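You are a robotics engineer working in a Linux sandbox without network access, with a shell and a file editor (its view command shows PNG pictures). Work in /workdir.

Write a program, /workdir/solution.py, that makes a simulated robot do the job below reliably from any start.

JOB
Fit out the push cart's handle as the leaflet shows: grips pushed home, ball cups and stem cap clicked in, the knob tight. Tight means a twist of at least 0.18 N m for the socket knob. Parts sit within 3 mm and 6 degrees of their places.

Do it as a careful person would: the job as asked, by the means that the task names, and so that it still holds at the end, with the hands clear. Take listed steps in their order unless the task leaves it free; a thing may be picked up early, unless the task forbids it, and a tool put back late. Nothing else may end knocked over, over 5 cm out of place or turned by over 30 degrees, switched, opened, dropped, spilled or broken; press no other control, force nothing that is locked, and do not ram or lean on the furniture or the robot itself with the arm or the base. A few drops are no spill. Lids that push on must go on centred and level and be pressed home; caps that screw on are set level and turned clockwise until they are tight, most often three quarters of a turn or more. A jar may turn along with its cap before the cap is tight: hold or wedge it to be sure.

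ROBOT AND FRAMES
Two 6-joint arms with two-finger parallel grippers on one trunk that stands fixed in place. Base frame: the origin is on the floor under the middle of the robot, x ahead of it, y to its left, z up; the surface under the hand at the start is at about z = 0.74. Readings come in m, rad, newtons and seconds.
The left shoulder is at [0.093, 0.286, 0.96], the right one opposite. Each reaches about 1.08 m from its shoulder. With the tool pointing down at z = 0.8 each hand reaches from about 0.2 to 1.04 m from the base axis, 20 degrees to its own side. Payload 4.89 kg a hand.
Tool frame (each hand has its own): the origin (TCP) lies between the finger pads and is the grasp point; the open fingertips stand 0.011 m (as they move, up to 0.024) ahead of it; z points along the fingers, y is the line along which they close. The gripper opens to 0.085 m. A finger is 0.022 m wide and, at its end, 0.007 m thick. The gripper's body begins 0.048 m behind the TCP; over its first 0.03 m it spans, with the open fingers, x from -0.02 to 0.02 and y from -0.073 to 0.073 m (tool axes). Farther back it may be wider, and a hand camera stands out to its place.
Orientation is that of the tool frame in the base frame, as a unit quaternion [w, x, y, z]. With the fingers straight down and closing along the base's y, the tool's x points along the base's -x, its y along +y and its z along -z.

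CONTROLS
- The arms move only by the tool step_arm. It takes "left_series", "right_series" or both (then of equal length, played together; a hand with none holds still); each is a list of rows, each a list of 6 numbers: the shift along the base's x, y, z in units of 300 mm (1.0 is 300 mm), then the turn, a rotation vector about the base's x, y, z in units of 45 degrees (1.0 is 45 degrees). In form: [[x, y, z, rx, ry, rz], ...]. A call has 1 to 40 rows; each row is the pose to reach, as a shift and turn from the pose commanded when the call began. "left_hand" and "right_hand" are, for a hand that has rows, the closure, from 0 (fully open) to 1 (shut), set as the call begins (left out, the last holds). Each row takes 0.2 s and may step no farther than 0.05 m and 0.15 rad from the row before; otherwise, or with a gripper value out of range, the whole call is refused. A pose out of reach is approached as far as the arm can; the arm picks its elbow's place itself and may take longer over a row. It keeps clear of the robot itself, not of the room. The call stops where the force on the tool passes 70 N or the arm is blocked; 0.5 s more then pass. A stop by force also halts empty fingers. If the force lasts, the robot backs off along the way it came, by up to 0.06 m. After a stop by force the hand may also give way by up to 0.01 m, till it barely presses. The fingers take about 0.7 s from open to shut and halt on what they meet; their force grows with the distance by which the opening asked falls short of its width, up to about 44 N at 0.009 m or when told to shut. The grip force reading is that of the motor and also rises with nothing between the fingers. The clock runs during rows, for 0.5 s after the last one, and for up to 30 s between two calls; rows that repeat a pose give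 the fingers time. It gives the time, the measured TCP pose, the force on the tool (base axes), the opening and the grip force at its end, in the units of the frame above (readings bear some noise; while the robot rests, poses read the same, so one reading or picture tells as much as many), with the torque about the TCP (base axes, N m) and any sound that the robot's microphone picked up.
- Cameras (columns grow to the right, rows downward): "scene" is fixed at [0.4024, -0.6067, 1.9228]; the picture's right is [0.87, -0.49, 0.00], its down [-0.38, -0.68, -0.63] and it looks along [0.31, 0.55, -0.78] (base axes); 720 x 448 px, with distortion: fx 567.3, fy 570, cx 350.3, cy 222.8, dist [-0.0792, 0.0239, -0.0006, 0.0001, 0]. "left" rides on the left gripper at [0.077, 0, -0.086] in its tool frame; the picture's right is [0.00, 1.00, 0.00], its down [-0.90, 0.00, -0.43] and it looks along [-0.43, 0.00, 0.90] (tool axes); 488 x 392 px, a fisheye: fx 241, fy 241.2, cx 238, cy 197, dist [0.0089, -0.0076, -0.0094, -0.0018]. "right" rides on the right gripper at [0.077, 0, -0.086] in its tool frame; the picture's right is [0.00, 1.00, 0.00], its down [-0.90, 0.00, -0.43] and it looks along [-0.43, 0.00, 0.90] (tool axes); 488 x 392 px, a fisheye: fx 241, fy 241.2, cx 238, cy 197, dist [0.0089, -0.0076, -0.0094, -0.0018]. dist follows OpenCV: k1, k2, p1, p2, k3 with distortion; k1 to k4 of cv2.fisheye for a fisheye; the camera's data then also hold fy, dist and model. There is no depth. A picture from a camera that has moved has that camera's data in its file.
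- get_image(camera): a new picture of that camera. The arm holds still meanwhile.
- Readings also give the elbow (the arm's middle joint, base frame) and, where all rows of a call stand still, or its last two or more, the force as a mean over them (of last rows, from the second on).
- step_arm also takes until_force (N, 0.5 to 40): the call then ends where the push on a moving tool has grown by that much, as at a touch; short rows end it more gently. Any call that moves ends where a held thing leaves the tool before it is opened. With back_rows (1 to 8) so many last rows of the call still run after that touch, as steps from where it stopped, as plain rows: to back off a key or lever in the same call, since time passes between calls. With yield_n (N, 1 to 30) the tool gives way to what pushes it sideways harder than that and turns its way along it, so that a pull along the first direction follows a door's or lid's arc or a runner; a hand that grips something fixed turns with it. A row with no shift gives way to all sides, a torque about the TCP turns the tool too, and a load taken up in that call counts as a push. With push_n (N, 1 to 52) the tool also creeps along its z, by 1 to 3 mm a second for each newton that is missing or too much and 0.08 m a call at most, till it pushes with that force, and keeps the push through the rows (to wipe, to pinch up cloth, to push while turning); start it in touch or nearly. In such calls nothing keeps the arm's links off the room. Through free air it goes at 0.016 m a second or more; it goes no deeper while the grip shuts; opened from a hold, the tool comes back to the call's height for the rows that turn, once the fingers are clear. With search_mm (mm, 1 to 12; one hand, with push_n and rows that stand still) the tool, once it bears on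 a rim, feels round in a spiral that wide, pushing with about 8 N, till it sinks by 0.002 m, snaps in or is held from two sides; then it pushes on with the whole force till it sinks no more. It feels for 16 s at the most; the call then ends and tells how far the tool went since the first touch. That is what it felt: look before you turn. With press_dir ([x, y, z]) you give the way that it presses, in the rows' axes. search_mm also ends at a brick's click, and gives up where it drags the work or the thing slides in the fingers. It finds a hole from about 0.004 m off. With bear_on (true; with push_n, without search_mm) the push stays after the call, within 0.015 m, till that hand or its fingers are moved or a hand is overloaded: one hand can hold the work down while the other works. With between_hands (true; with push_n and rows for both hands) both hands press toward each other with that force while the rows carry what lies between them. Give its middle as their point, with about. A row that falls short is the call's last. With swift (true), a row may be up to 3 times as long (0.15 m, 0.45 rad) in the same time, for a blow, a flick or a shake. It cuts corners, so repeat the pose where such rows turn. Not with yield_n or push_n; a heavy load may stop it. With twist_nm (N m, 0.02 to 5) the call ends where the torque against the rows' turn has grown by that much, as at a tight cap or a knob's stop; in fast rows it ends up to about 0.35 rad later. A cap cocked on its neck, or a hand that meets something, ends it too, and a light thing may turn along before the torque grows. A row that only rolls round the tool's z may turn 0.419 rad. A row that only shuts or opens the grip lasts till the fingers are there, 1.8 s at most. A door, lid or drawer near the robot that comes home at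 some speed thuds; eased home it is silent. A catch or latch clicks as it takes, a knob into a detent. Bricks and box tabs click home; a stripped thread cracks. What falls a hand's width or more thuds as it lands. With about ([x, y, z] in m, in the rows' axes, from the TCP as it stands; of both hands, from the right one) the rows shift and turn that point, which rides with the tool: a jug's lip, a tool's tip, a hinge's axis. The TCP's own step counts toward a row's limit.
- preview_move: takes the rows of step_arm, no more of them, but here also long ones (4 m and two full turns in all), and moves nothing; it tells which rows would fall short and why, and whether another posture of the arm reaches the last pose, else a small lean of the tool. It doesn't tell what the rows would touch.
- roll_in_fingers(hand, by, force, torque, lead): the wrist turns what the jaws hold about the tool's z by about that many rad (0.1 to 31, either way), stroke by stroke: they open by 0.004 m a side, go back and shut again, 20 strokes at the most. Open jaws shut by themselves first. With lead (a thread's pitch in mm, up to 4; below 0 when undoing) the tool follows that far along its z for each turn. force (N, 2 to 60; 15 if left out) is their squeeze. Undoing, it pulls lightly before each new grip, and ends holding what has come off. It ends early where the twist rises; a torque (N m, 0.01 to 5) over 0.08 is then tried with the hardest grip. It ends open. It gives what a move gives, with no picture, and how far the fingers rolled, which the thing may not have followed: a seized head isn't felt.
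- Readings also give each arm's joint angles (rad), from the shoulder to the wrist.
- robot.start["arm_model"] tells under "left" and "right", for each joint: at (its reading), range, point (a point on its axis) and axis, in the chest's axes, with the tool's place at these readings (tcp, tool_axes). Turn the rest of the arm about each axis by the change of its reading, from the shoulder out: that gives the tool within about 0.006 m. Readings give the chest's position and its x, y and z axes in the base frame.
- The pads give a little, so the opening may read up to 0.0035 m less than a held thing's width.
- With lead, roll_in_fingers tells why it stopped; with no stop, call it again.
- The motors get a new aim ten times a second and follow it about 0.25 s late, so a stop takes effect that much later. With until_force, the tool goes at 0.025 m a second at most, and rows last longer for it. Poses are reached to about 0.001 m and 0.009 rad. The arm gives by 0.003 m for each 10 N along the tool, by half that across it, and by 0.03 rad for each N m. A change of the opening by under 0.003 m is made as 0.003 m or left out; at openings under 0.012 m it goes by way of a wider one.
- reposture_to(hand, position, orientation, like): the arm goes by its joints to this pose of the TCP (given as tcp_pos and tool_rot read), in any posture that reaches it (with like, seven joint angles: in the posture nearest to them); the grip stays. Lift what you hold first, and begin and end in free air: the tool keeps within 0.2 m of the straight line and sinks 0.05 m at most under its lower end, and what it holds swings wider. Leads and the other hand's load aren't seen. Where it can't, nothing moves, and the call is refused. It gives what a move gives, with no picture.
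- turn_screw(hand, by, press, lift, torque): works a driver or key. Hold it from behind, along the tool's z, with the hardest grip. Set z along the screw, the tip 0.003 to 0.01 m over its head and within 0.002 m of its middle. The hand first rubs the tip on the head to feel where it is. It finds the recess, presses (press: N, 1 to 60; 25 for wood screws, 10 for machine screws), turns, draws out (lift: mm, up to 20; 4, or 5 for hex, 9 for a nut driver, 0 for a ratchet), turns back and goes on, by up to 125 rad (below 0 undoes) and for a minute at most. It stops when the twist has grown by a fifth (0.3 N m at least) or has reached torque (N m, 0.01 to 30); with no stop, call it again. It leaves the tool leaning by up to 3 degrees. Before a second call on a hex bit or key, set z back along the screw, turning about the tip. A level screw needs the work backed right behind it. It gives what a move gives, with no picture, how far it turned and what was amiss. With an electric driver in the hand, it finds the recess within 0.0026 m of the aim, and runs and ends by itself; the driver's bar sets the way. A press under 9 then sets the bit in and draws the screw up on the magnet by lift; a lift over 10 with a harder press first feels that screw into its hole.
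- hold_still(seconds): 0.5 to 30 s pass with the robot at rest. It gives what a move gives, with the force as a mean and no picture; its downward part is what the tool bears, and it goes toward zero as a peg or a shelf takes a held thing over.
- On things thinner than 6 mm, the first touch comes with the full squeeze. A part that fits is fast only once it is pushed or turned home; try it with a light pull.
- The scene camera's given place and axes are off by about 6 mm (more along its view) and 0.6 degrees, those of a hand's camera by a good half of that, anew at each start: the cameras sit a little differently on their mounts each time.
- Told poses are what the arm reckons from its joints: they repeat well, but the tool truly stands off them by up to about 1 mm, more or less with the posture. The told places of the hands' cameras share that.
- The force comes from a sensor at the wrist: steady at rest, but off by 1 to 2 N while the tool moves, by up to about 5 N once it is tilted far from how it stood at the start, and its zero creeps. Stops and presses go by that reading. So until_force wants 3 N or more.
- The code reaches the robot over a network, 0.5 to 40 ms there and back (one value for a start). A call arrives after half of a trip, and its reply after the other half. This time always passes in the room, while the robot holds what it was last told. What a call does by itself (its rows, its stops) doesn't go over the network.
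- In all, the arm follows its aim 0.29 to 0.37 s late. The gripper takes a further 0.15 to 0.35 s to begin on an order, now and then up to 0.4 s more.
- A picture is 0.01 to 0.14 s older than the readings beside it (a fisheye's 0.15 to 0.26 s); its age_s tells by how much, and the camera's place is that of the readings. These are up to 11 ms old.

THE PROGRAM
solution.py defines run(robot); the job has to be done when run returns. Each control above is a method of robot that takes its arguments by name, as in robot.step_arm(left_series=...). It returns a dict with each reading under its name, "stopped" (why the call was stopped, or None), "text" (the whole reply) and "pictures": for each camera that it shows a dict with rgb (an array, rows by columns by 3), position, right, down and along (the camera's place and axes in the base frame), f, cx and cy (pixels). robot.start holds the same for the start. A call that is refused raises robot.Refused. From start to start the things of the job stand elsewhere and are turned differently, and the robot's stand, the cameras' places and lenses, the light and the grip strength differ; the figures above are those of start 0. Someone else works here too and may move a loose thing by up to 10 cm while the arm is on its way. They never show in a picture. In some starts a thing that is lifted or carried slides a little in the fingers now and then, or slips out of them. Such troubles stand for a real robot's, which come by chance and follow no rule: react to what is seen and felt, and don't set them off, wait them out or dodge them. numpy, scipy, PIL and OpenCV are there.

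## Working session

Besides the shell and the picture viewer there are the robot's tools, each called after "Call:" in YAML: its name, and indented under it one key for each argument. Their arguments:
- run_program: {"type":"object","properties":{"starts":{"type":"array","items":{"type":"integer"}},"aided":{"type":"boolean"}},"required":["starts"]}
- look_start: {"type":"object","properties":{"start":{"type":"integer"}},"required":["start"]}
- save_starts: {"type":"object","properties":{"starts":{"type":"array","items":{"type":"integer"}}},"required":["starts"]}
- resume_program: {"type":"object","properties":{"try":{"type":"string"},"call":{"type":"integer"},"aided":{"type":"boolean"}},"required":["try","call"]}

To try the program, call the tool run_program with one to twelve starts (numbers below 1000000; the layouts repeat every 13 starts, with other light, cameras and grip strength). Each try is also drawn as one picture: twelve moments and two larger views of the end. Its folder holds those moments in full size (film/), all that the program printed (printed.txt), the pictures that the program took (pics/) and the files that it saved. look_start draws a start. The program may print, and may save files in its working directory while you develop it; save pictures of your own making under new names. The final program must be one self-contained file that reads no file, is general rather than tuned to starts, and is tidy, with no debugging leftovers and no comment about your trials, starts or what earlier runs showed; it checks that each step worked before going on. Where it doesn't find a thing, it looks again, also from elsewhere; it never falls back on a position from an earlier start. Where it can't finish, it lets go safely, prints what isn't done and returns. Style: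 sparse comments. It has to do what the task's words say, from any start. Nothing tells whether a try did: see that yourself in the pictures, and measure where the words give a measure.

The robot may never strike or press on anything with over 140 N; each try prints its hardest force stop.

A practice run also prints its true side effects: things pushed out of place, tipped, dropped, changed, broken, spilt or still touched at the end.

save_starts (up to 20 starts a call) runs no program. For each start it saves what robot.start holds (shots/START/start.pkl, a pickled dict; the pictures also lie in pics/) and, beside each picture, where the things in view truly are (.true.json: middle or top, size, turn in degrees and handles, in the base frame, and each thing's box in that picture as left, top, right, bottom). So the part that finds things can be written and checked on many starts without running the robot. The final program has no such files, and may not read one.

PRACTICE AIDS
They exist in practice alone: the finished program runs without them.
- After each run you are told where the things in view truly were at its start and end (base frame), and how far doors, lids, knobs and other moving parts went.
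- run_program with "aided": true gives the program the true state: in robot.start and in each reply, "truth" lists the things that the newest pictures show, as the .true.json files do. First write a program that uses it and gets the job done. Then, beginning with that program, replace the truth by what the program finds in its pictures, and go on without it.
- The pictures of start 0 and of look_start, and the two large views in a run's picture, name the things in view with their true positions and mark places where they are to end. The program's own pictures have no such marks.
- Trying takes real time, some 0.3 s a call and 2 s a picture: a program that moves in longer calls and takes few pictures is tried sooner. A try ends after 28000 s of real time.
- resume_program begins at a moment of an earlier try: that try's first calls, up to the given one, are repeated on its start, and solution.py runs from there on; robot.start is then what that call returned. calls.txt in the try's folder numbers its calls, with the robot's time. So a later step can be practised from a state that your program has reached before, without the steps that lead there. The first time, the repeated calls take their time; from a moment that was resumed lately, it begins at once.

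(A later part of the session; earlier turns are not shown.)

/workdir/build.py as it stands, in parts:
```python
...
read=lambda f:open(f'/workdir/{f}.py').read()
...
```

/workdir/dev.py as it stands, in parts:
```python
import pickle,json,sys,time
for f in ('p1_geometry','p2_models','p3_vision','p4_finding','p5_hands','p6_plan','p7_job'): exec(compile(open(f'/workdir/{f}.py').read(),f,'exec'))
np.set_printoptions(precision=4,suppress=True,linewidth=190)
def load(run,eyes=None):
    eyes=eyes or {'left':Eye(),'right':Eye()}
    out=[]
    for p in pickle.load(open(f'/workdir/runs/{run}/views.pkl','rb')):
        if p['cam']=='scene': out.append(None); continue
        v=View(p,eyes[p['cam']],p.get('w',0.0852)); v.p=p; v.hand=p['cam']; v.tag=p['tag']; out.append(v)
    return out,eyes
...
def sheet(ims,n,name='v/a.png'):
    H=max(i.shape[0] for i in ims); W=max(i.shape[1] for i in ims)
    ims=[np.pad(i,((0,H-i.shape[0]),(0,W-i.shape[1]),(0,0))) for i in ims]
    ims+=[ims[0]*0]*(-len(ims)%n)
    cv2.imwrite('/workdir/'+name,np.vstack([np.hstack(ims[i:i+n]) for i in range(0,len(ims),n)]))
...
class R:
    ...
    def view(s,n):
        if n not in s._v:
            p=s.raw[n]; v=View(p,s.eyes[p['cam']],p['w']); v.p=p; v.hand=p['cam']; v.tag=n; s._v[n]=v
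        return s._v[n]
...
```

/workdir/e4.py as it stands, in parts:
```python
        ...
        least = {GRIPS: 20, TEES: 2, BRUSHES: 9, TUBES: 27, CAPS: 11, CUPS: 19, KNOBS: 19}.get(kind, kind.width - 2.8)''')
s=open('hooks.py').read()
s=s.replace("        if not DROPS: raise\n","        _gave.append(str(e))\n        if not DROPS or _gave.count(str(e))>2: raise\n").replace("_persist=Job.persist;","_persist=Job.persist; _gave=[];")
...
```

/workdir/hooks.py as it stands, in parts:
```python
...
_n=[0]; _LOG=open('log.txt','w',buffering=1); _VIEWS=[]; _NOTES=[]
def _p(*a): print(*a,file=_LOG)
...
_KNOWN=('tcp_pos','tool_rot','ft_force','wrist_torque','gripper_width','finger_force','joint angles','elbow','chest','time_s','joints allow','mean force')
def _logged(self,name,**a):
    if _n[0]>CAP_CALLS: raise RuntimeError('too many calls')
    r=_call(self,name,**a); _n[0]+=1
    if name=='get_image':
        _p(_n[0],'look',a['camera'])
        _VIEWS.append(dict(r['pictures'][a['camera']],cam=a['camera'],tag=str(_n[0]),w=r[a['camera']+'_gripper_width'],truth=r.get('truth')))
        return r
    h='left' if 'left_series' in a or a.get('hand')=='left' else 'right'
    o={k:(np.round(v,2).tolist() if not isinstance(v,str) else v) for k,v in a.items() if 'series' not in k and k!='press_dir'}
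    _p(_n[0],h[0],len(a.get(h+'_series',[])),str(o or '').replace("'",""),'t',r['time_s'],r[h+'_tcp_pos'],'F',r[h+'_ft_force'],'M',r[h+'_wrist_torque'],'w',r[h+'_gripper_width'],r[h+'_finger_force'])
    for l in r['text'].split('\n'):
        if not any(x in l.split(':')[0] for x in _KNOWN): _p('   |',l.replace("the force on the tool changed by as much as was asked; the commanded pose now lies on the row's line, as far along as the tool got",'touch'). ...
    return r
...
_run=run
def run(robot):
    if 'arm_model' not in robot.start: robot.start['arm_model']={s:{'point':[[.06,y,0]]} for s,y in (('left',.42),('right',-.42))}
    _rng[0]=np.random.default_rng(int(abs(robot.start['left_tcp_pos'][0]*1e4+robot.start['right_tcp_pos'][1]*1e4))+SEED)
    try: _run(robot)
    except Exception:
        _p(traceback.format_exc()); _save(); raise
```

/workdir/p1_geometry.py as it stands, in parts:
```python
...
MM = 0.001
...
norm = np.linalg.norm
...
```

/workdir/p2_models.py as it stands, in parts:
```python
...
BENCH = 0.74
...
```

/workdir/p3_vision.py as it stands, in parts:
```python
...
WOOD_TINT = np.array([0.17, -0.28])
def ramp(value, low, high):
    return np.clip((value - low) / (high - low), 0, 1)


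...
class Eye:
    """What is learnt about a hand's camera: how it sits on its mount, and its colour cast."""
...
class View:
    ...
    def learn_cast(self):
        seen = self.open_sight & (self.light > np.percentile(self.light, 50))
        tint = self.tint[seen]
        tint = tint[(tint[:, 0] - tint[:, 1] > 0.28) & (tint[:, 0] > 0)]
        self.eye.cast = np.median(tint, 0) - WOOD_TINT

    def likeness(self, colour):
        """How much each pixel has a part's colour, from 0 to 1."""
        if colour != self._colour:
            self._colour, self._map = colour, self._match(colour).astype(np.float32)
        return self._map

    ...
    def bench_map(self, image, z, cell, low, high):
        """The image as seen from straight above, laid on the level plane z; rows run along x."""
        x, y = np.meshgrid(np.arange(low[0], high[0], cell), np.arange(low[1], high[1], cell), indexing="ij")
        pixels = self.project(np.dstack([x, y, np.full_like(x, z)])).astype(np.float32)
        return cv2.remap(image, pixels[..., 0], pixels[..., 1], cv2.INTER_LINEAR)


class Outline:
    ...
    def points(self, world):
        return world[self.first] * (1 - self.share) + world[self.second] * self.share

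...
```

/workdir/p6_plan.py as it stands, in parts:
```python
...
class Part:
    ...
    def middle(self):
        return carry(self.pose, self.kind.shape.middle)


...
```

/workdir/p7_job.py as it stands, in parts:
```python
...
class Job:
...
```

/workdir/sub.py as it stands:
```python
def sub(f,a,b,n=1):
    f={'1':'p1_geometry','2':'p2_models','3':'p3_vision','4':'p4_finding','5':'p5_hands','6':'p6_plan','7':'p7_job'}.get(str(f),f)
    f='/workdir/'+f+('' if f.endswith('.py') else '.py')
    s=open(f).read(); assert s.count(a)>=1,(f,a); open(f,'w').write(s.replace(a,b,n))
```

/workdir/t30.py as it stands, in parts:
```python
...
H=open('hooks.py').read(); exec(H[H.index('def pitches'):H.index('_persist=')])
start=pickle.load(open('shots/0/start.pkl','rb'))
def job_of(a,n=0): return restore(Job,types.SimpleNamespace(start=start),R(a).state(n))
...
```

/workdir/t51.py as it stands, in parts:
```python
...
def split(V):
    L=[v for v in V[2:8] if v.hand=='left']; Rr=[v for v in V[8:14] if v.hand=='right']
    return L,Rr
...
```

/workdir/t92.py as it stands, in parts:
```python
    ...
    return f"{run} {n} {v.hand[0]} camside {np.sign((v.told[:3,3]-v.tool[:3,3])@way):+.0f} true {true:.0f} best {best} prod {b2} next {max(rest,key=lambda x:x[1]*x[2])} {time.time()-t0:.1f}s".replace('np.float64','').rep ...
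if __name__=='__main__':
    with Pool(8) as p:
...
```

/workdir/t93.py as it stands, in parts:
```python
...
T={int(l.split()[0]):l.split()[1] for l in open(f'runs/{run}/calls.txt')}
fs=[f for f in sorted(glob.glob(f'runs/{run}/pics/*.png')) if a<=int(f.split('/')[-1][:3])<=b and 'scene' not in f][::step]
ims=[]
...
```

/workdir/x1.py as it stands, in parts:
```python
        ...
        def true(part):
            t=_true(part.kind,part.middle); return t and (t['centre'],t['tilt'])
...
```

```bash
cd /workdir && cat > t95.py <<'E'
# offline replay of the survey from a run's pictures, optionally brightened to a given bench level
import os,sys
SRC=os.environ.get('SRC','/workdir')
src=open('dev.py').read().replace("f'/workdir/{f}.py'","f'{SRC}/{f}.py'")
exec(src)
import types
from multiprocessing import Pool
def log(*a): pass
def pics(run):
    out=[]
    for f in sorted(glob.glob(f'runs/{run}/pics/*.png')):
        if f.split('/')[-1].startswith('000'): continue
        p=json.load(open(f[:-3]+'json')); p['rgb']=cv2.imread(f)[:,:,::-1]; p['cam']=f[:-4].split('_')[-1]; p['tag']=int(f.split('/')[-1][:3]); out.append(p)
    return out
def gains(P,level):
    G={}
    for side in ('left','right'):
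        im=[p for p in P if p['cam']==side][0]['rgb'].reshape(-1,3).astype(float); g=im[:,1]
        G[side]=level/np.median(g[(im[:,0]>im[:,2]*1.12)&(g>np.percentile(g,55))]) if level else 1
    return G
def lit(p,G): return dict(p,rgb=np.clip(p['rgb']*G[p['cam']],0,255).round().astype(np.uint8))
def survey(run,level):
    P=pics(run); G=gains(P,level); P=[lit(p,G) for p in P[:14]]
    start=pickle.load(open('shots/0/start.pkl','rb')); job=Job(types.SimpleNamespace(start=start))
    def call(name,**a):
        if name!='get_image': return job.rig.reply
        k=[i for i,p in enumerate(P) if p['cam']==a['camera']][0]
        return {'pictures':{a['camera']:P.pop(k)}}
    job.rig.call=call; job.rig.move_both=lambda goals:None
    job.survey(); return job,G
def truth(n):
    T={}
    for f in glob.glob(f'shots/{n%13}/pics/*.true.json'):
        d=json.load(open(f)); d=d if isinstance(d,list) else d.get('things',d)
        for t in d: T[(t['name'],round(t['centre'][0],2),round(t['centre'][1],2))]=t
    return list(T.values())
def one(a):
    run,level=a; t0=time.time(); n=int(run.split('start')[1])
    try: job,G=survey(run,level)
    except Exception as e: return f'{run} {level} FAIL {e!r}'
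    T=truth(n); bad=[]; worst=0
    for p in job.parts:
        c=[t for t in T if p.kind.name.split()[-1] in t['name']]
        if p.lost: bad.append('lost '+p.kind.name); continue
        d=min([norm(np.array(t['centre'][:2])-p.middle[:2]) for t in c] or [0])*1e3
        if d>6: bad.append(f'{p.kind.name} {d:.0f}')
        else: worst=max(worst,d)
    leaf=[np.r_[s.points[:,0].min(),s.points[:,1].min(),s.points[:,1].max()].round(2).tolist() for s,_ in job.fixtures if s.colour=='white']
    return f"{run} {level} cast {[h.eye.cast.round(2).tolist() for h in job.hands]} con {[(job.console[h][:2,3]*1e3).round(1).tolist() for h in job.hands]} corner {job.corner.round(3).tolist()} leaf {leaf} worst {worst:.1f} {bad} {time.time()-t0:.0f}s"
if __name__=='__main__':
    cv2.setNumThreads(1)
    cases=[(f'{a.split(":")[0].replace("_","_start")}',int(l)) for a in sys.argv[1:] for l in a.split(':')[1].split(',')]
    with Pool(2) as p:
        for o in p.imap(one,cases): print(o,flush=True)
E
export OMP_NUM_THREADS=1 OPENBLAS_NUM_THREADS=1; SRC=/workdir/old/v033 python3 t95.py 033_112:0 033_107:0,270 033_108:0; sed -n 246,262p p4_finding.py
```

```text
033_start112 0 cast [[-0.17, -0.06], [0.06, -0.06]] con [[808.0, 90.5], [808.6, 89.4]] corner [0.6, -0.368] leaf [] worst 1.7 ['lost golf ball', 'lost lid', 'lost ball cup', 'lost ball cup', 'lost ball cup', 'lost drink holder'] 25s
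033_start107 0 cast [[0.04, -0.05], [0.07, -0.07]] con [[809.2, 91.0], [808.4, 90.2]] corner [0.6, -0.368] leaf [[1.06, 0.72, 0.75], [0.99, -0.27, 0.19]] worst 2.1 ['ball cup 205', 'ball cup 62'] 26s
033_start107 270 cast [[-0.15, -0.05], [-0.03, -0.09]] con [[809.2, 91.0], [808.4, 90.3]] corner [0.604, -0.368] leaf [[1.09, -0.18, 0.04]] worst 2.3 ['lost golf ball', 'lost golf ball', 'lost golf ball', 'ball cup 205', 'ball cup 62', 'lost ball cup', 'lost umbrella tube'] 23s
033_start108 0 cast [[0.05, -0.01], [0.05, -0.01]] con [[808.3, 87.9], [809.7, 89.1]] corner [0.6, -0.368] leaf [[1.11, -0.19, 0.16], [1.07, 0.71, 0.75], [1.0, -0.18, 0.28]] worst 3.0 ['ball cup 276', 'ball cup 125'] 26s

def foot_shown(view, kind, pose):
    """Where the colour of a peg that hangs over the grey console ends, at the distance of its foot."""
    foot, pixels = view.project(pose[:3, 3]), view.project(carry(pose, kind.shape.points))
    if pixels[:, 1].max() < foot[1] + 45:
        return pose[:3, 3]
    end, rows = pixels[:, 1].min() + {TEES: 3.6, PENCILS: 2.5, BRUSHES: 0.5}[kind], np.arange(-40, 40, 0.5)
    layers = (*np.moveaxis(view.tint - view.eye.cast, -1, 0), view.light)
    strip = np.dstack(np.meshgrid(foot[0] + np.arange(-5, 6), end + rows))
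    strip = np.dstack([view.sample(layer, strip) for layer in layers])
    *own, light = np.median(strip[np.arange(len(rows)), norm(strip[..., :2], axis=2).argmax(1)][rows > 8], 0)
    shown = np.clip(strip[..., :2] @ own / np.dot(own, own), 0, 1) * ramp(strip[..., 2] - light, -0.9, -0.5)
    rays = view.rays(foot + [[0, 0], [0, rows[np.argmin(np.cumsum(shown.max(1) - 0.5))]]])
    return pose[:3, 3] + (rays[1] - rays[0]) * norm(pose[:3, 3] - view.camera()[:3, 3])


def refit_peg(view, kind, held, blockers, felt=False):
```

```bash
cd /workdir && python3 - <<'E'
from sub import sub
sub(3,'''    """What is learnt about a hand's camera: how it sits on its mount, and its colour cast."""

    def __init__(self):
        self.seat = np.zeros(6)
        self.cast = None
''','''    """What is learnt about a hand's camera: how it sits on its mount, its colour cast, and the bench's blue in it."""

    def __init__(self):
        self.seat = np.zeros(6)
        self.cast = self.bench_blue = None
''')
sub(3,'''        level = np.log(cv2.GaussianBlur(self.rgb.astype(np.float32), (0, 0), 0.7) + 6)
        self.light = level[..., 1].copy()
        self.tint = level[..., [0, 2]] - level[..., 1:2]
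''','''        self.level = np.log(cv2.GaussianBlur(self.rgb.astype(np.float32), (0, 0), 0.7) + 6)
        self.light = self.level[..., 1].copy()
''')
sub(3,'''        seen = self.open_sight & (self.light > np.percentile(self.light, 50))
        tint = self.tint[seen]
        tint = tint[(tint[:, 0] - tint[:, 1] > 0.28) & (tint[:, 0] > 0)]
        self.eye.cast = np.median(tint, 0) - WOOD_TINT
''','''        """Takes the camera's colour cast from the bench, where that is not burnt out."""
        layers = np.dstack([self.level, self.open_sight])
        plan = self.bench_map(layers, BENCH, 3 * MM, np.array([0.62, -0.34]), np.array([1.0, 0.6])).reshape(-1, 4)
        bench = plan[plan[:, 3] > 0.99, :3]
        tint = bench[:, [0, 2]] - bench[:, 1:2]
        wood = (tint[:, 0] - tint[:, 1] > 0.28) & (tint[:, 0] > 0) & (bench[:, 0] < BURNT[0])
        self.eye.cast = np.median(tint[wood], 0) - WOOD_TINT
        self.eye.bench_blue = np.percentile(bench[:, 2], 60)

    @cached_property
    def tones(self):
        """How red, how blue and how light each pixel is; what is burnt out is taken for wood or for white."""
        red, blue = (self.level[..., c] - self.light - cast for c, cast in zip((0, 2), self.eye.cast))
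        burnt = ramp(self.level, *BURNT)
        both = burnt[..., 0] * burnt[..., 1]
        white = np.maximum(burnt[..., 2], ramp(self.level[..., 2] - self.eye.bench_blue, 0.25, 0.4))
        lost = both * (blue - (1 - white) * np.minimum(blue, WOOD_TINT[1]))
        blue = blue - lost
        likely = np.clip(-0.6 * blue, 0, WOOD_TINT[0])
        red = red + burnt[..., 0] * np.maximum(likely - red, 0) - both * np.maximum(red - likely, 0)
        return red, blue, self.light + np.maximum(lost, 0) + 0.5 * both * white
''')
sub(3,'''        red, blue = np.moveaxis(self.tint - self.eye.cast, -1, 0)
        if colour == "red":''','''        red, blue, light = self.tones
        if colour == "red":''')
sub(3,'''            * ramp(self.light, 2.8, 3.3)''','''            * ramp(light, 2.8, 3.3)''')
sub(3,'''brighter = self.light - np.median(self.light[wood > 0.5])''','''brighter = light - np.median(light[wood > 0.5])''')
sub(3,'''WOOD_TINT = np.array([0.17, -0.28])
''','''WOOD_TINT = np.array([0.17, -0.28])
BURNT = np.log([248, 258])
''')
sub(4,'''    layers = (*np.moveaxis(view.tint - view.eye.cast, -1, 0), view.light)
''','')
sub(4,'''for layer in layers])
    *own, light''','''for layer in view.tones])
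    *own, light''')
E
sed -i 's/if d>6: bad.append/if d>40 and p.kind in (CUPS,KNOBS): continue\n        if d>6: bad.append/' t95.py
cat > t96.py <<'E'
exec(open('t95.py').read().split("if __name__")[0])
run,level=sys.argv[1].replace('_','_start'),int(sys.argv[2]); P=pics(run); G=gains(P,level); eyes={'left':Eye(),'right':Eye()}
for s in eyes: View(lit([p for p in P if p['cam']==s][0],G),eyes[s],.085).learn_cast(); print(eyes[s].cast,np.exp(eyes[s].bench_blue))
COL=dict(red=(0,0,255),green=(0,255,0),blue=(255,80,0),orange=(0,140,255),yellow=(0,255,255),white=(255,255,255),dark=(150,0,150),wood=(20,50,80))
ims=[]
for n in map(int,sys.argv[3:]):
    p=min(P,key=lambda p:abs(p['tag']-n)); v=View(lit(p,G),eyes[p['cam']],.085)
    m=sum(v.likeness(c)[...,None]*np.array(b) for c,b in COL.items())
    ims+=[np.ascontiguousarray(v.rgb[::-1,::-1,::-1]),np.clip(m,0,255).astype(np.uint8)[::-1,::-1]]
sheet(ims,4)
E
python3 t96.py 033_112 0 2 19 22 6 9 61
```

```text
[ 0.062  -0.0263] 195.74345
[ 0.0653 -0.0604] 139.8784
```

View /workdir/v/a.png

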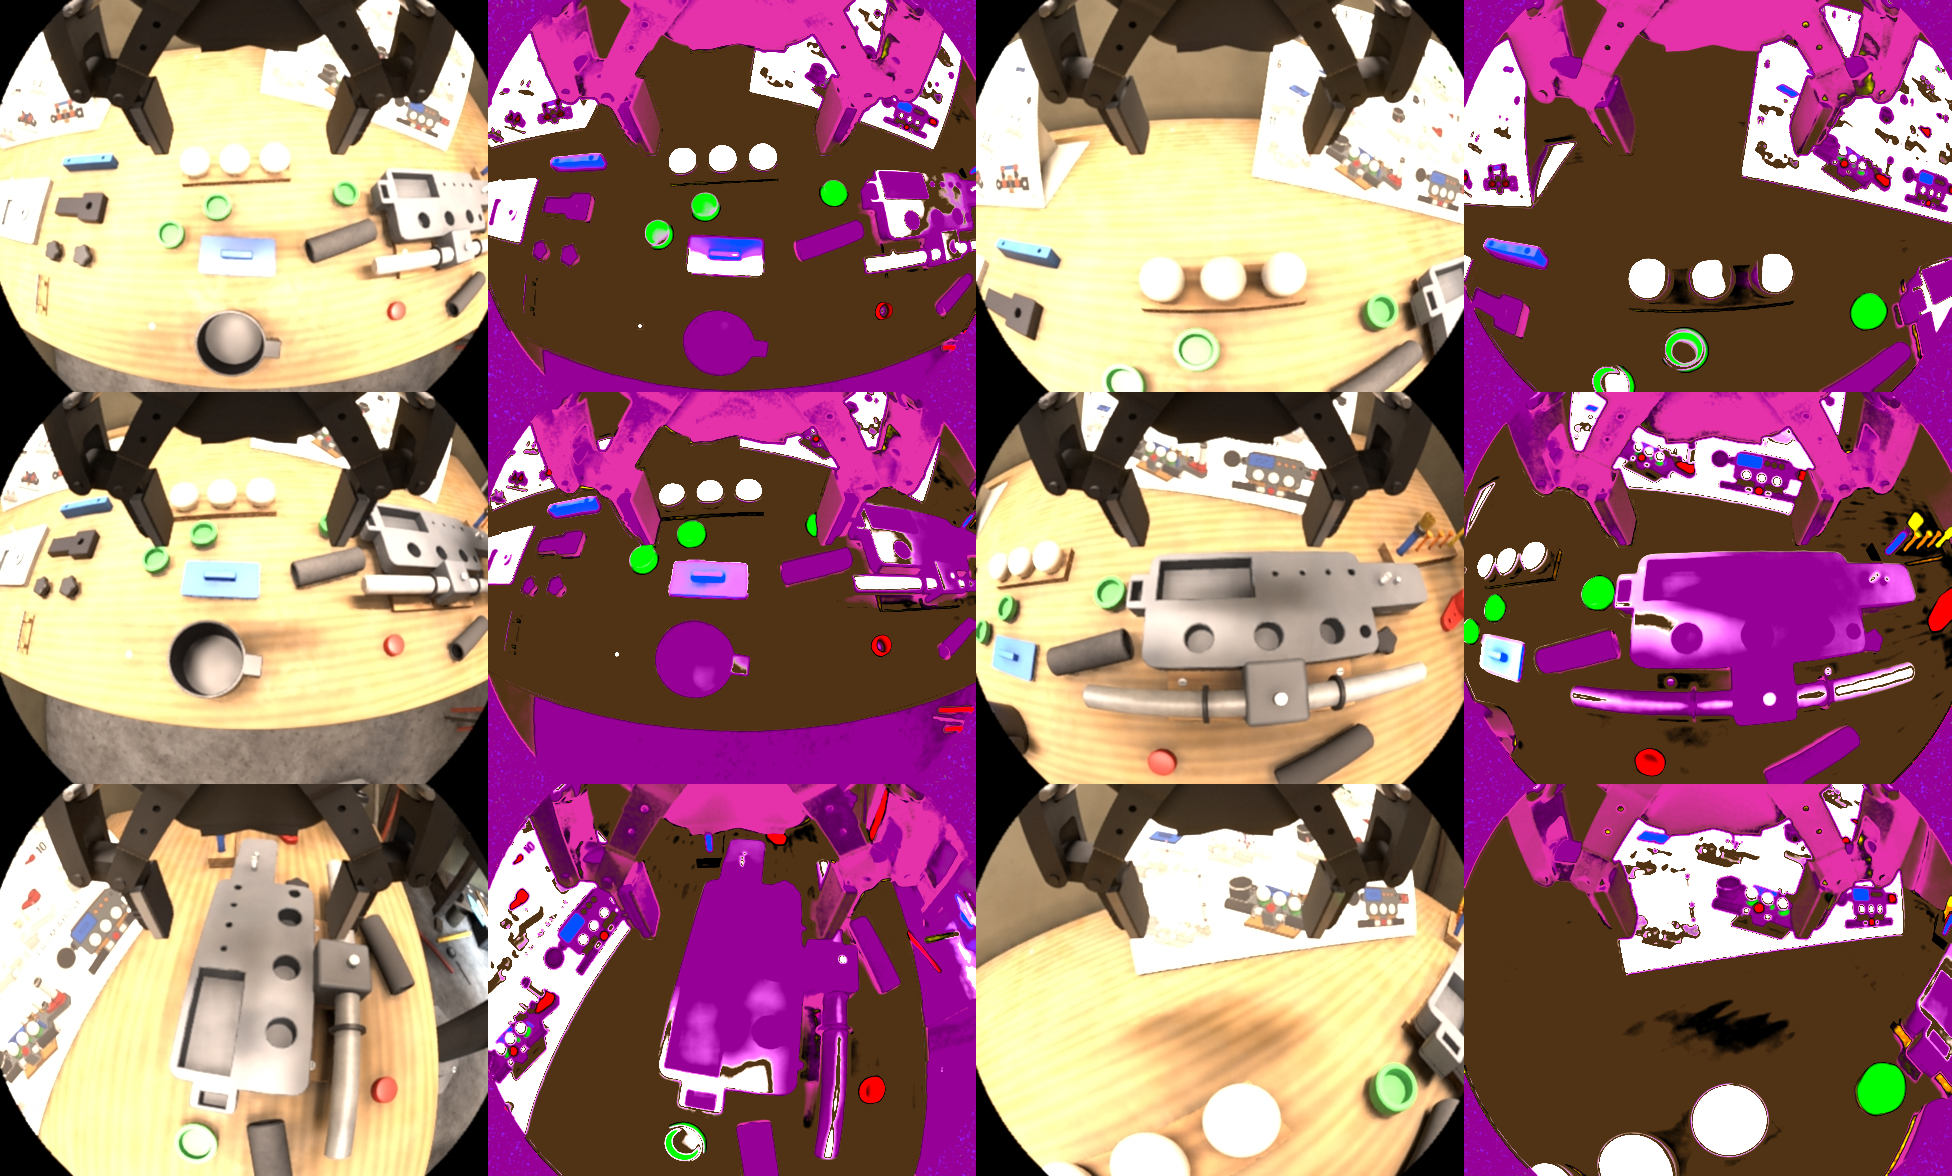

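```bash
cd /workdir && export OMP_NUM_THREADS=1 OPENBLAS_NUM_THREADS=1; python3 t95.py 033_112:0 033_107:0,270 033_108:0,270 033_109:0,270 033_110:270 033_111:270 033_113:270 033_114:270 033_115:270 033_116:270 033_117:270 033_118:270 028_99:0,45 028_100:0
```

```text
033_start112 0 cast [[0.06, -0.03], [0.07, -0.06]] con [[808.0, 90.5], [808.6, 89.4]] corner [0.6, -0.368] leaf [[1.05, 0.72, 0.75], [0.98, -0.04, 0.38]] worst 5.7 [] 27s
033_start107 0 cast [[0.06, -0.05], [0.07, -0.07]] con [[809.2, 91.0], [808.4, 90.2]] corner [0.6, -0.368] leaf [[1.06, 0.72, 0.75], [0.99, -0.27, 0.19]] worst 2.1 [] 24s
033_start107 270 cast [[0.06, -0.04], [0.11, -0.11]] con [[809.2, 91.0], [808.4, 90.3]] corner [0.6, -0.368] leaf [[1.07, 0.72, 0.75], [0.99, -0.27, 0.19]] worst 2.7 [] 25s
033_start108 0 cast [[0.05, -0.01], [0.05, -0.0]] con [[808.3, 87.9], [809.7, 89.1]] corner [0.6, -0.368] leaf [[1.11, -0.19, 0.16], [1.07, 0.71, 0.75], [1.0, -0.18, 0.28]] worst 3.0 [] 25s
033_start108 270 cast [[0.06, -0.0], [0.08, -0.03]] con [[808.3, 87.8], [809.7, 89.1]] corner [0.604, -0.368] leaf [[1.12, -0.19, 0.16], [1.07, 0.72, 0.75], [1.0, -0.18, 0.28]] worst 3.5 [] 26s
033_start109 0 cast [[0.04, -0.03], [0.01, -0.02]] con [[808.4, 90.0], [808.6, 89.0]] corner [0.6, -0.368] leaf [[1.06, 0.72, 0.75], [1.01, 0.01, 0.44]] worst 1.8 [] 25s
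033_start109 270 cast [[0.06, -0.03], [0.03, -0.04]] con [[808.4, 90.1], [808.6, 89.0]] corner [0.6, -0.368] leaf [[1.04, 0.72, 0.75], [1.01, 0.01, 0.44]] worst 1.8 [] 26s
033_start110 270 cast [[0.06, -0.07], [0.09, -0.14]] con [[809.1, 89.0], [808.6, 90.4]] corner [0.604, -0.368] leaf [[1.1, 0.72, 0.75], [1.01, -0.21, 0.24]] worst 1.7 [] 25s
033_start111 270 cast [[0.07, -0.08], [0.08, -0.11]] con [[809.9, 89.9], [808.9, 89.9]] corner [0.604, -0.368] leaf [[1.09, 0.72, 0.75], [0.99, -0.05, 0.4]] worst 2.1 [] 26s
033_start113 270 FAIL Trouble('the console was not seen clearly')
033_start114 270 cast [[0.06, -0.08], [0.11, -0.12]] con [[810.4, 89.7], [808.2, 90.6]] corner [0.604, -0.368] leaf [[1.12, -0.22, 0.06], [1.0, -0.26, 0.18]] worst 4.0 ['lost lid'] 26s
033_start115 270 FAIL Trouble('the console was not seen clearly')
033_start116 270 cast [[0.04, -0.03], [0.08, -0.08]] con [[808.9, 90.7], [808.1, 89.4]] corner [0.6, -0.368] leaf [[1.06, 0.72, 0.75], [1.01, -0.06, 0.36]] worst 2.5 ['lost lid'] 26s
033_start117 270 cast [[0.1, -0.07], [0.12, -0.1]] con [[808.9, 88.7], [809.0, 89.8]] corner [0.6, -0.368] leaf [[1.06, 0.71, 0.75], [1.05, -0.07, 0.34]] worst 2.6 [] 26s
033_start118 270 cast [[0.11, -0.05], [0.13, -0.11]] con [[808.8, 89.5], [808.2, 90.5]] corner [0.6, -0.368] leaf [[1.14, -0.03, 0.2], [0.98, -0.09, 0.32]] worst 1.7 ['lost lid'] 25s
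028_start99 0 cast [[0.06, -0.08], [0.06, -0.08]] con [[809.3, 89.2], [809.5, 89.7]] corner [0.604, -0.368] leaf [[1.14, 0.03, 0.28], [1.1, -0.08, -0.01], [1.06, 0.72, 0.75], [0.99, -0.05, 0.38]] worst 1.4 [] 27s
028_start99 45 cast [[0.04, -0.04], [0.04, -0.04]] con [[809.3, 89.2], [809.5, 89.7]] corner [0.604, -0.368] leaf [[1.14, 0.04, 0.23], [1.07, 0.72, 0.75], [0.99, -0.03, 0.38]] worst 1.4 [] 26s
028_start100 0 cast [[0.02, -0.05], [0.07, -0.07]] con [[809.6, 90.4], [809.0, 91.9]] corner [0.604, -0.368] leaf [[1.14, -0.18, 0.1], [1.06, 0.72, 0.75], [1.02, -0.19, 0.27]] worst 3.1 [] 27s
```

```bash
cd /workdir && python3 t96.py 033_113 270 6 18 && cp v/a.png v/b1.png && python3 t96.py 033_115 270 6 18 && cp v/a.png v/b2.png && python3 t96.py 033_116 270 2 22 && cp v/a.png v/b3.png && python3 t96.py 033_118 270 2 22 && python3 -c "
import cv2,numpy as np
cv2.imwrite('v/a.png',cv2.resize(np.vstack([cv2.imread(f'v/{n}.png') for n in ('b1','b2','b3','a')]),None,fx=.8,fy=.8,interpolation=cv2.INTER_AREA))"
```

```text
[ 0.077  -0.0493] 189.92952
[ 0.0968 -0.0794] 216.97604
[ 0.0477 -0.0807] 190.99246
[ 0.0498 -0.0985] 215.17924
[ 0.0355 -0.0286] 197.26797
[ 0.0778 -0.0788] 217.31836
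[ 0.1074 -0.0491] 185.56511
[ 0.1283 -0.1107] 223.03296
```

View /workdir/v/a.png

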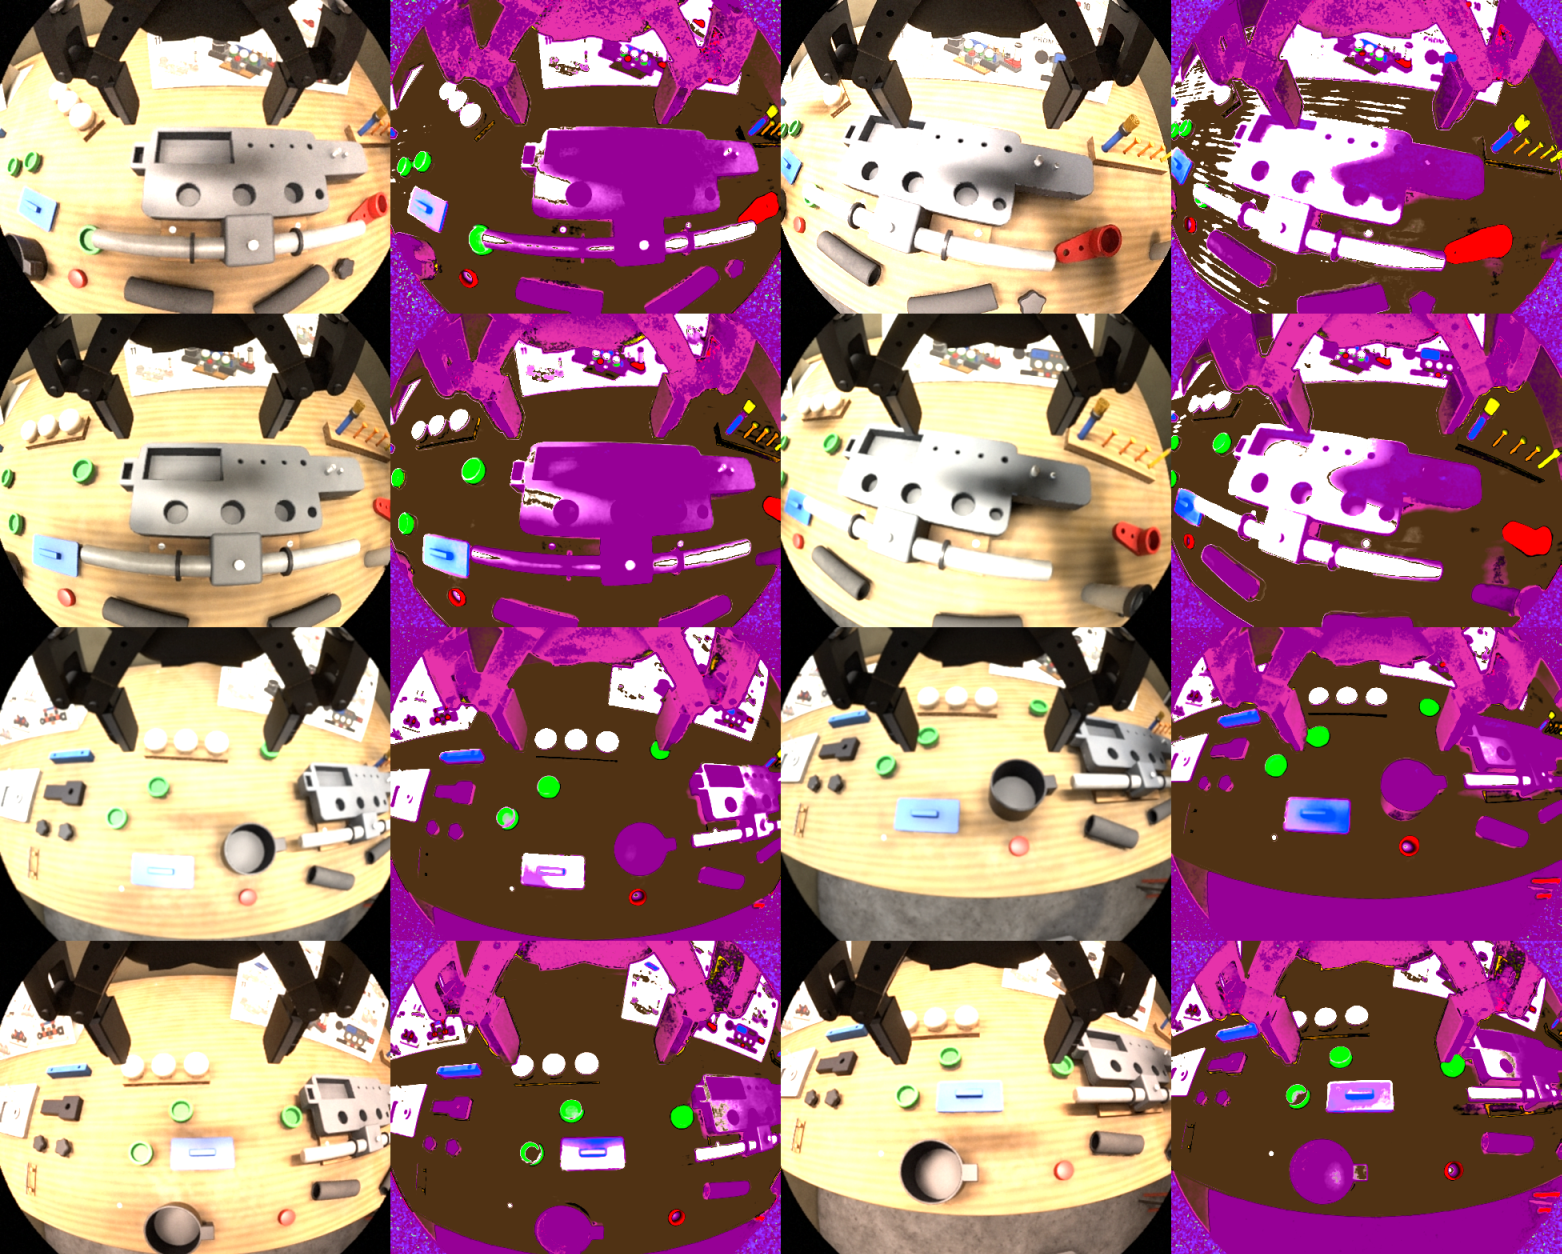

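```bash
cd /workdir && python3 - <<'E'
from sub import sub
s=open('p3_vision.py').read()
a=s.index('    @cached_property\n    def tones'); b=s.index('    def likeness')
s=s[:a]+'''    @cached_property
    def tones(self):
        """How red, how blue and how light each pixel is. Where just red or blue is burnt out, the hue is stronger
        than it shows; where red and green are, it is wood or something white."""
        red, blue = (self.level[..., c] - self.light - cast for c, cast in zip((0, 2), self.eye.cast))
        burnt_red, burnt_green, burnt_blue = np.moveaxis(ramp(self.level, *BURNT), -1, 0)
        both = burnt_red * burnt_green
        white = np.maximum(burnt_blue, ramp(self.level[..., 2] - self.eye.bench_blue, 0.25, 0.4))
        hidden = both * (blue - (1 - white) * np.minimum(blue, WOOD_TINT[1]))
        blue = blue - hidden + burnt_blue * (1 - burnt_red) * np.maximum(-red - blue, 0)
        excess = red - np.clip(-0.6 * blue, 0, WOOD_TINT[0])
        red = red + (burnt_red - both) * abs(excess) - both * excess
        return red, blue, self.light + np.maximum(hidden, 0) + 0.5 * both * white

'''+s[b:]
open('p3_vision.py','w').write(s)
s=open('t95.py').read()
s=s.replace("G[side]=level/np","G[side]=(level if side=='left' or level<220 else 215)/np")
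open('t95.py','w').write(s)
E
cat build.py; export OMP_NUM_THREADS=1 OPENBLAS_NUM_THREADS=1; python3 t95.py 033_112:0 033_107:0,270 033_108:200,270 033_109:200 033_110:235 033_111:235 033_113:270 033_114:270 033_115:270 033_116:270 033_117:235 033_118:270 | cut -c1-60,100-300
```

```text
import sys,re
# usage: build.py final | build.py [only=a,b] [state=path] [drops=0.5] [tilt=15] [seed=0]
read=lambda f:open(f'/workdir/{f}.py').read()
src=''.join(map(read,('p1_geometry','p2_models','p3_vision','p4_finding','p5_hands','p6_plan','p7_job')))
o=dict(a.split('=') for a in sys.argv[1:] if '=' in a)
if 'final' in sys.argv: src=re.sub(r'(?m)^ *\[?(log|show|note)\(.*\n','',src)
else:
    src+=read('hooks')+f"ONLY={o['only'].split(',') if 'only' in o else []!r}\nRESUME={open(o['state'],'rb').read() if 'state' in o else None!r}\n"
    src+=f"TRAY={o.get('tray',0)}\nBAR={o.get('bar',0)}\nCAP_CALLS={o.get('cap',900)}\nDROPS={o.get('drops',0)}\nSLIDES={o.get('slides',0)}\nALWAYS={o.get('always',0)}\nSEED={o.get('seed',0)}\n"
compile(src,'solution.py','exec')
open('/workdir/solution.py','w').write(src)
033_start112 0 cast [[0.06, -0.03], [0.07, -0.06]] con [[808-0.368] leaf [[1.05, 0.72, 0.75], [0.98, -0.04, 0.38]] worst 5.7 [] 26s
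033_start107 0 cast [[0.06, -0.05], [0.07, -0.07]] con [[809-0.368] leaf [[1.06, 0.72, 0.75], [0.99, -0.27, 0.19]] worst 2.1 [] 26s
033_start107 270 cast [[0.06, -0.04], [0.1, -0.1]] con [[809-0.368] leaf [[1.06, 0.72, 0.75], [0.99, -0.27, 0.19]] worst 2.7 [] 26s
033_start108 200 cast [[0.06, -0.01], [0.07, -0.02]] con [[804, -0.368] leaf [[1.11, -0.19, 0.16], [1.07, 0.71, 0.75], [1.0, -0.18, 0.28]] worst 3.2 [] 26s
033_start108 270 cast [[0.06, -0.0], [0.07, -0.02]] con [[804, -0.368] leaf [[1.12, -0.19, 0.16], [1.07, 0.72, 0.75], [1.0, -0.18, 0.28]] worst 3.5 [] 24s
033_start109 200 cast [[0.05, -0.04], [0.02, -0.03]] con [[8, -0.368] leaf [[1.05, 0.72, 0.75], [1.01, 0.01, 0.44]] worst 1.8 [] 23s
033_start110 235 cast [[0.06, -0.07], [0.08, -0.13]] con [[8, -0.368] leaf [[1.06, 0.71, 0.75], [1.01, -0.21, 0.25]] worst 1.6 [] 25s
033_start111 235 cast [[0.06, -0.08], [0.07, -0.1]] con [[804, -0.368] leaf [[1.05, 0.72, 0.75], [0.99, -0.06, 0.4]] worst 1.9 [] 25s
033_start113 270 cast [[0.08, -0.05], [0.09, -0.07]] con [[804, -0.368] leaf [[1.13, -0.18, 0.14], [1.07, 0.72, 0.75], [1.02, -0.2, 0.26]] worst 2.4 [] 25s
033_start114 270 cast [[0.06, -0.08], [0.1, -0.11]] con [[814, -0.368] leaf [[1.12, -0.23, 0.06], [1.08, 0.72, 0.75], [1.0, -0.26, 0.18]] worst 5.1 ['lost lid'] 25s
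033_start115 270 cast [[0.05, -0.08], [0.04, -0.1]] con [[80 -0.368] leaf [[1.06, 0.72, 0.75], [1.04, -0.16, 0.29]] worst 3.1 [] 26s
033_start116 270 cast [[0.04, -0.03], [0.07, -0.07]] con [[8, -0.368] leaf [[1.16, 0.03, 0.17], [1.05, 0.72, 0.75], [1.01, -0.07, 0.36]] worst 2.5 [] 25s
033_start117 235 cast [[0.1, -0.08], [0.12, -0.09]] con [[80 -0.368] leaf [[1.05, 0.71, 0.75], [1.05, -0.07, 0.34]] worst 2.6 [] 24s
033_start118 270 cast [[0.11, -0.05], [0.12, -0.11]] con [[8, -0.368] leaf [[1.13, -0.06, 0.2], [1.06, 0.72, 0.75], [0.98, -0.09, 0.32]] worst 1.7 [] 24s
```

```bash
cd /workdir && python3 - <<'E'
s=open('hooks.py').read()
s=s.replace("""        _p(_n[0],'look',a['camera'])
""","""        _p(_n[0],'look',a['camera'])
        if _bright[0]:
            p=r['pictures'][a['camera']]; g=_gains.setdefault(a['camera'],(GAIN if a['camera']=='left' else min(GAIN,215))/_level(p))
            p['rgb']=np.clip(np.asarray(p['rgb'])*g,0,255).round().astype(np.uint8)
""")
s=s.replace("def _logged(","""_bright=[False]; _gains={}
def _level(p):
    im=np.asarray(p['rgb']).reshape(-1,3).astype(float); g=im[:,1]
    return np.median(g[(im[:,0]>im[:,2]*1.12)&(g>np.percentile(g,55))])
def _logged(""")
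s=s.replace("    try: _run(robot)","    _bright[0]=GAIN and all(85<_level(robot.start['pictures'][c])<195 for c in ('left','right')); _p('BRIGHT',_bright[0])\n    try: _run(robot)")
open('hooks.py','w').write(s)
s=open('build.py').read()
s=s.replace('src+=f"TRAY=','src+=f"GAIN={o.get(\'gain\',0)}\\nTRAY=')
open('build.py','w').write(s)
E
python3 build.py gain=260 cap=750; tail -9 solution.py; python3 - <<'E'
for n in (112,1132,1047,1029,119,120,121,122,123,124): print(n,n%13,end='; ')
E
```

```text
RESUME=None
GAIN=260
TRAY=0
BAR=0
CAP_CALLS=750
DROPS=0
SLIDES=0
ALWAYS=0
SEED=0
112 8; 1132 1; 1047 7; 1029 2; 119 2; 120 3; 121 4; 122 5; 123 6; 124 7; 
```

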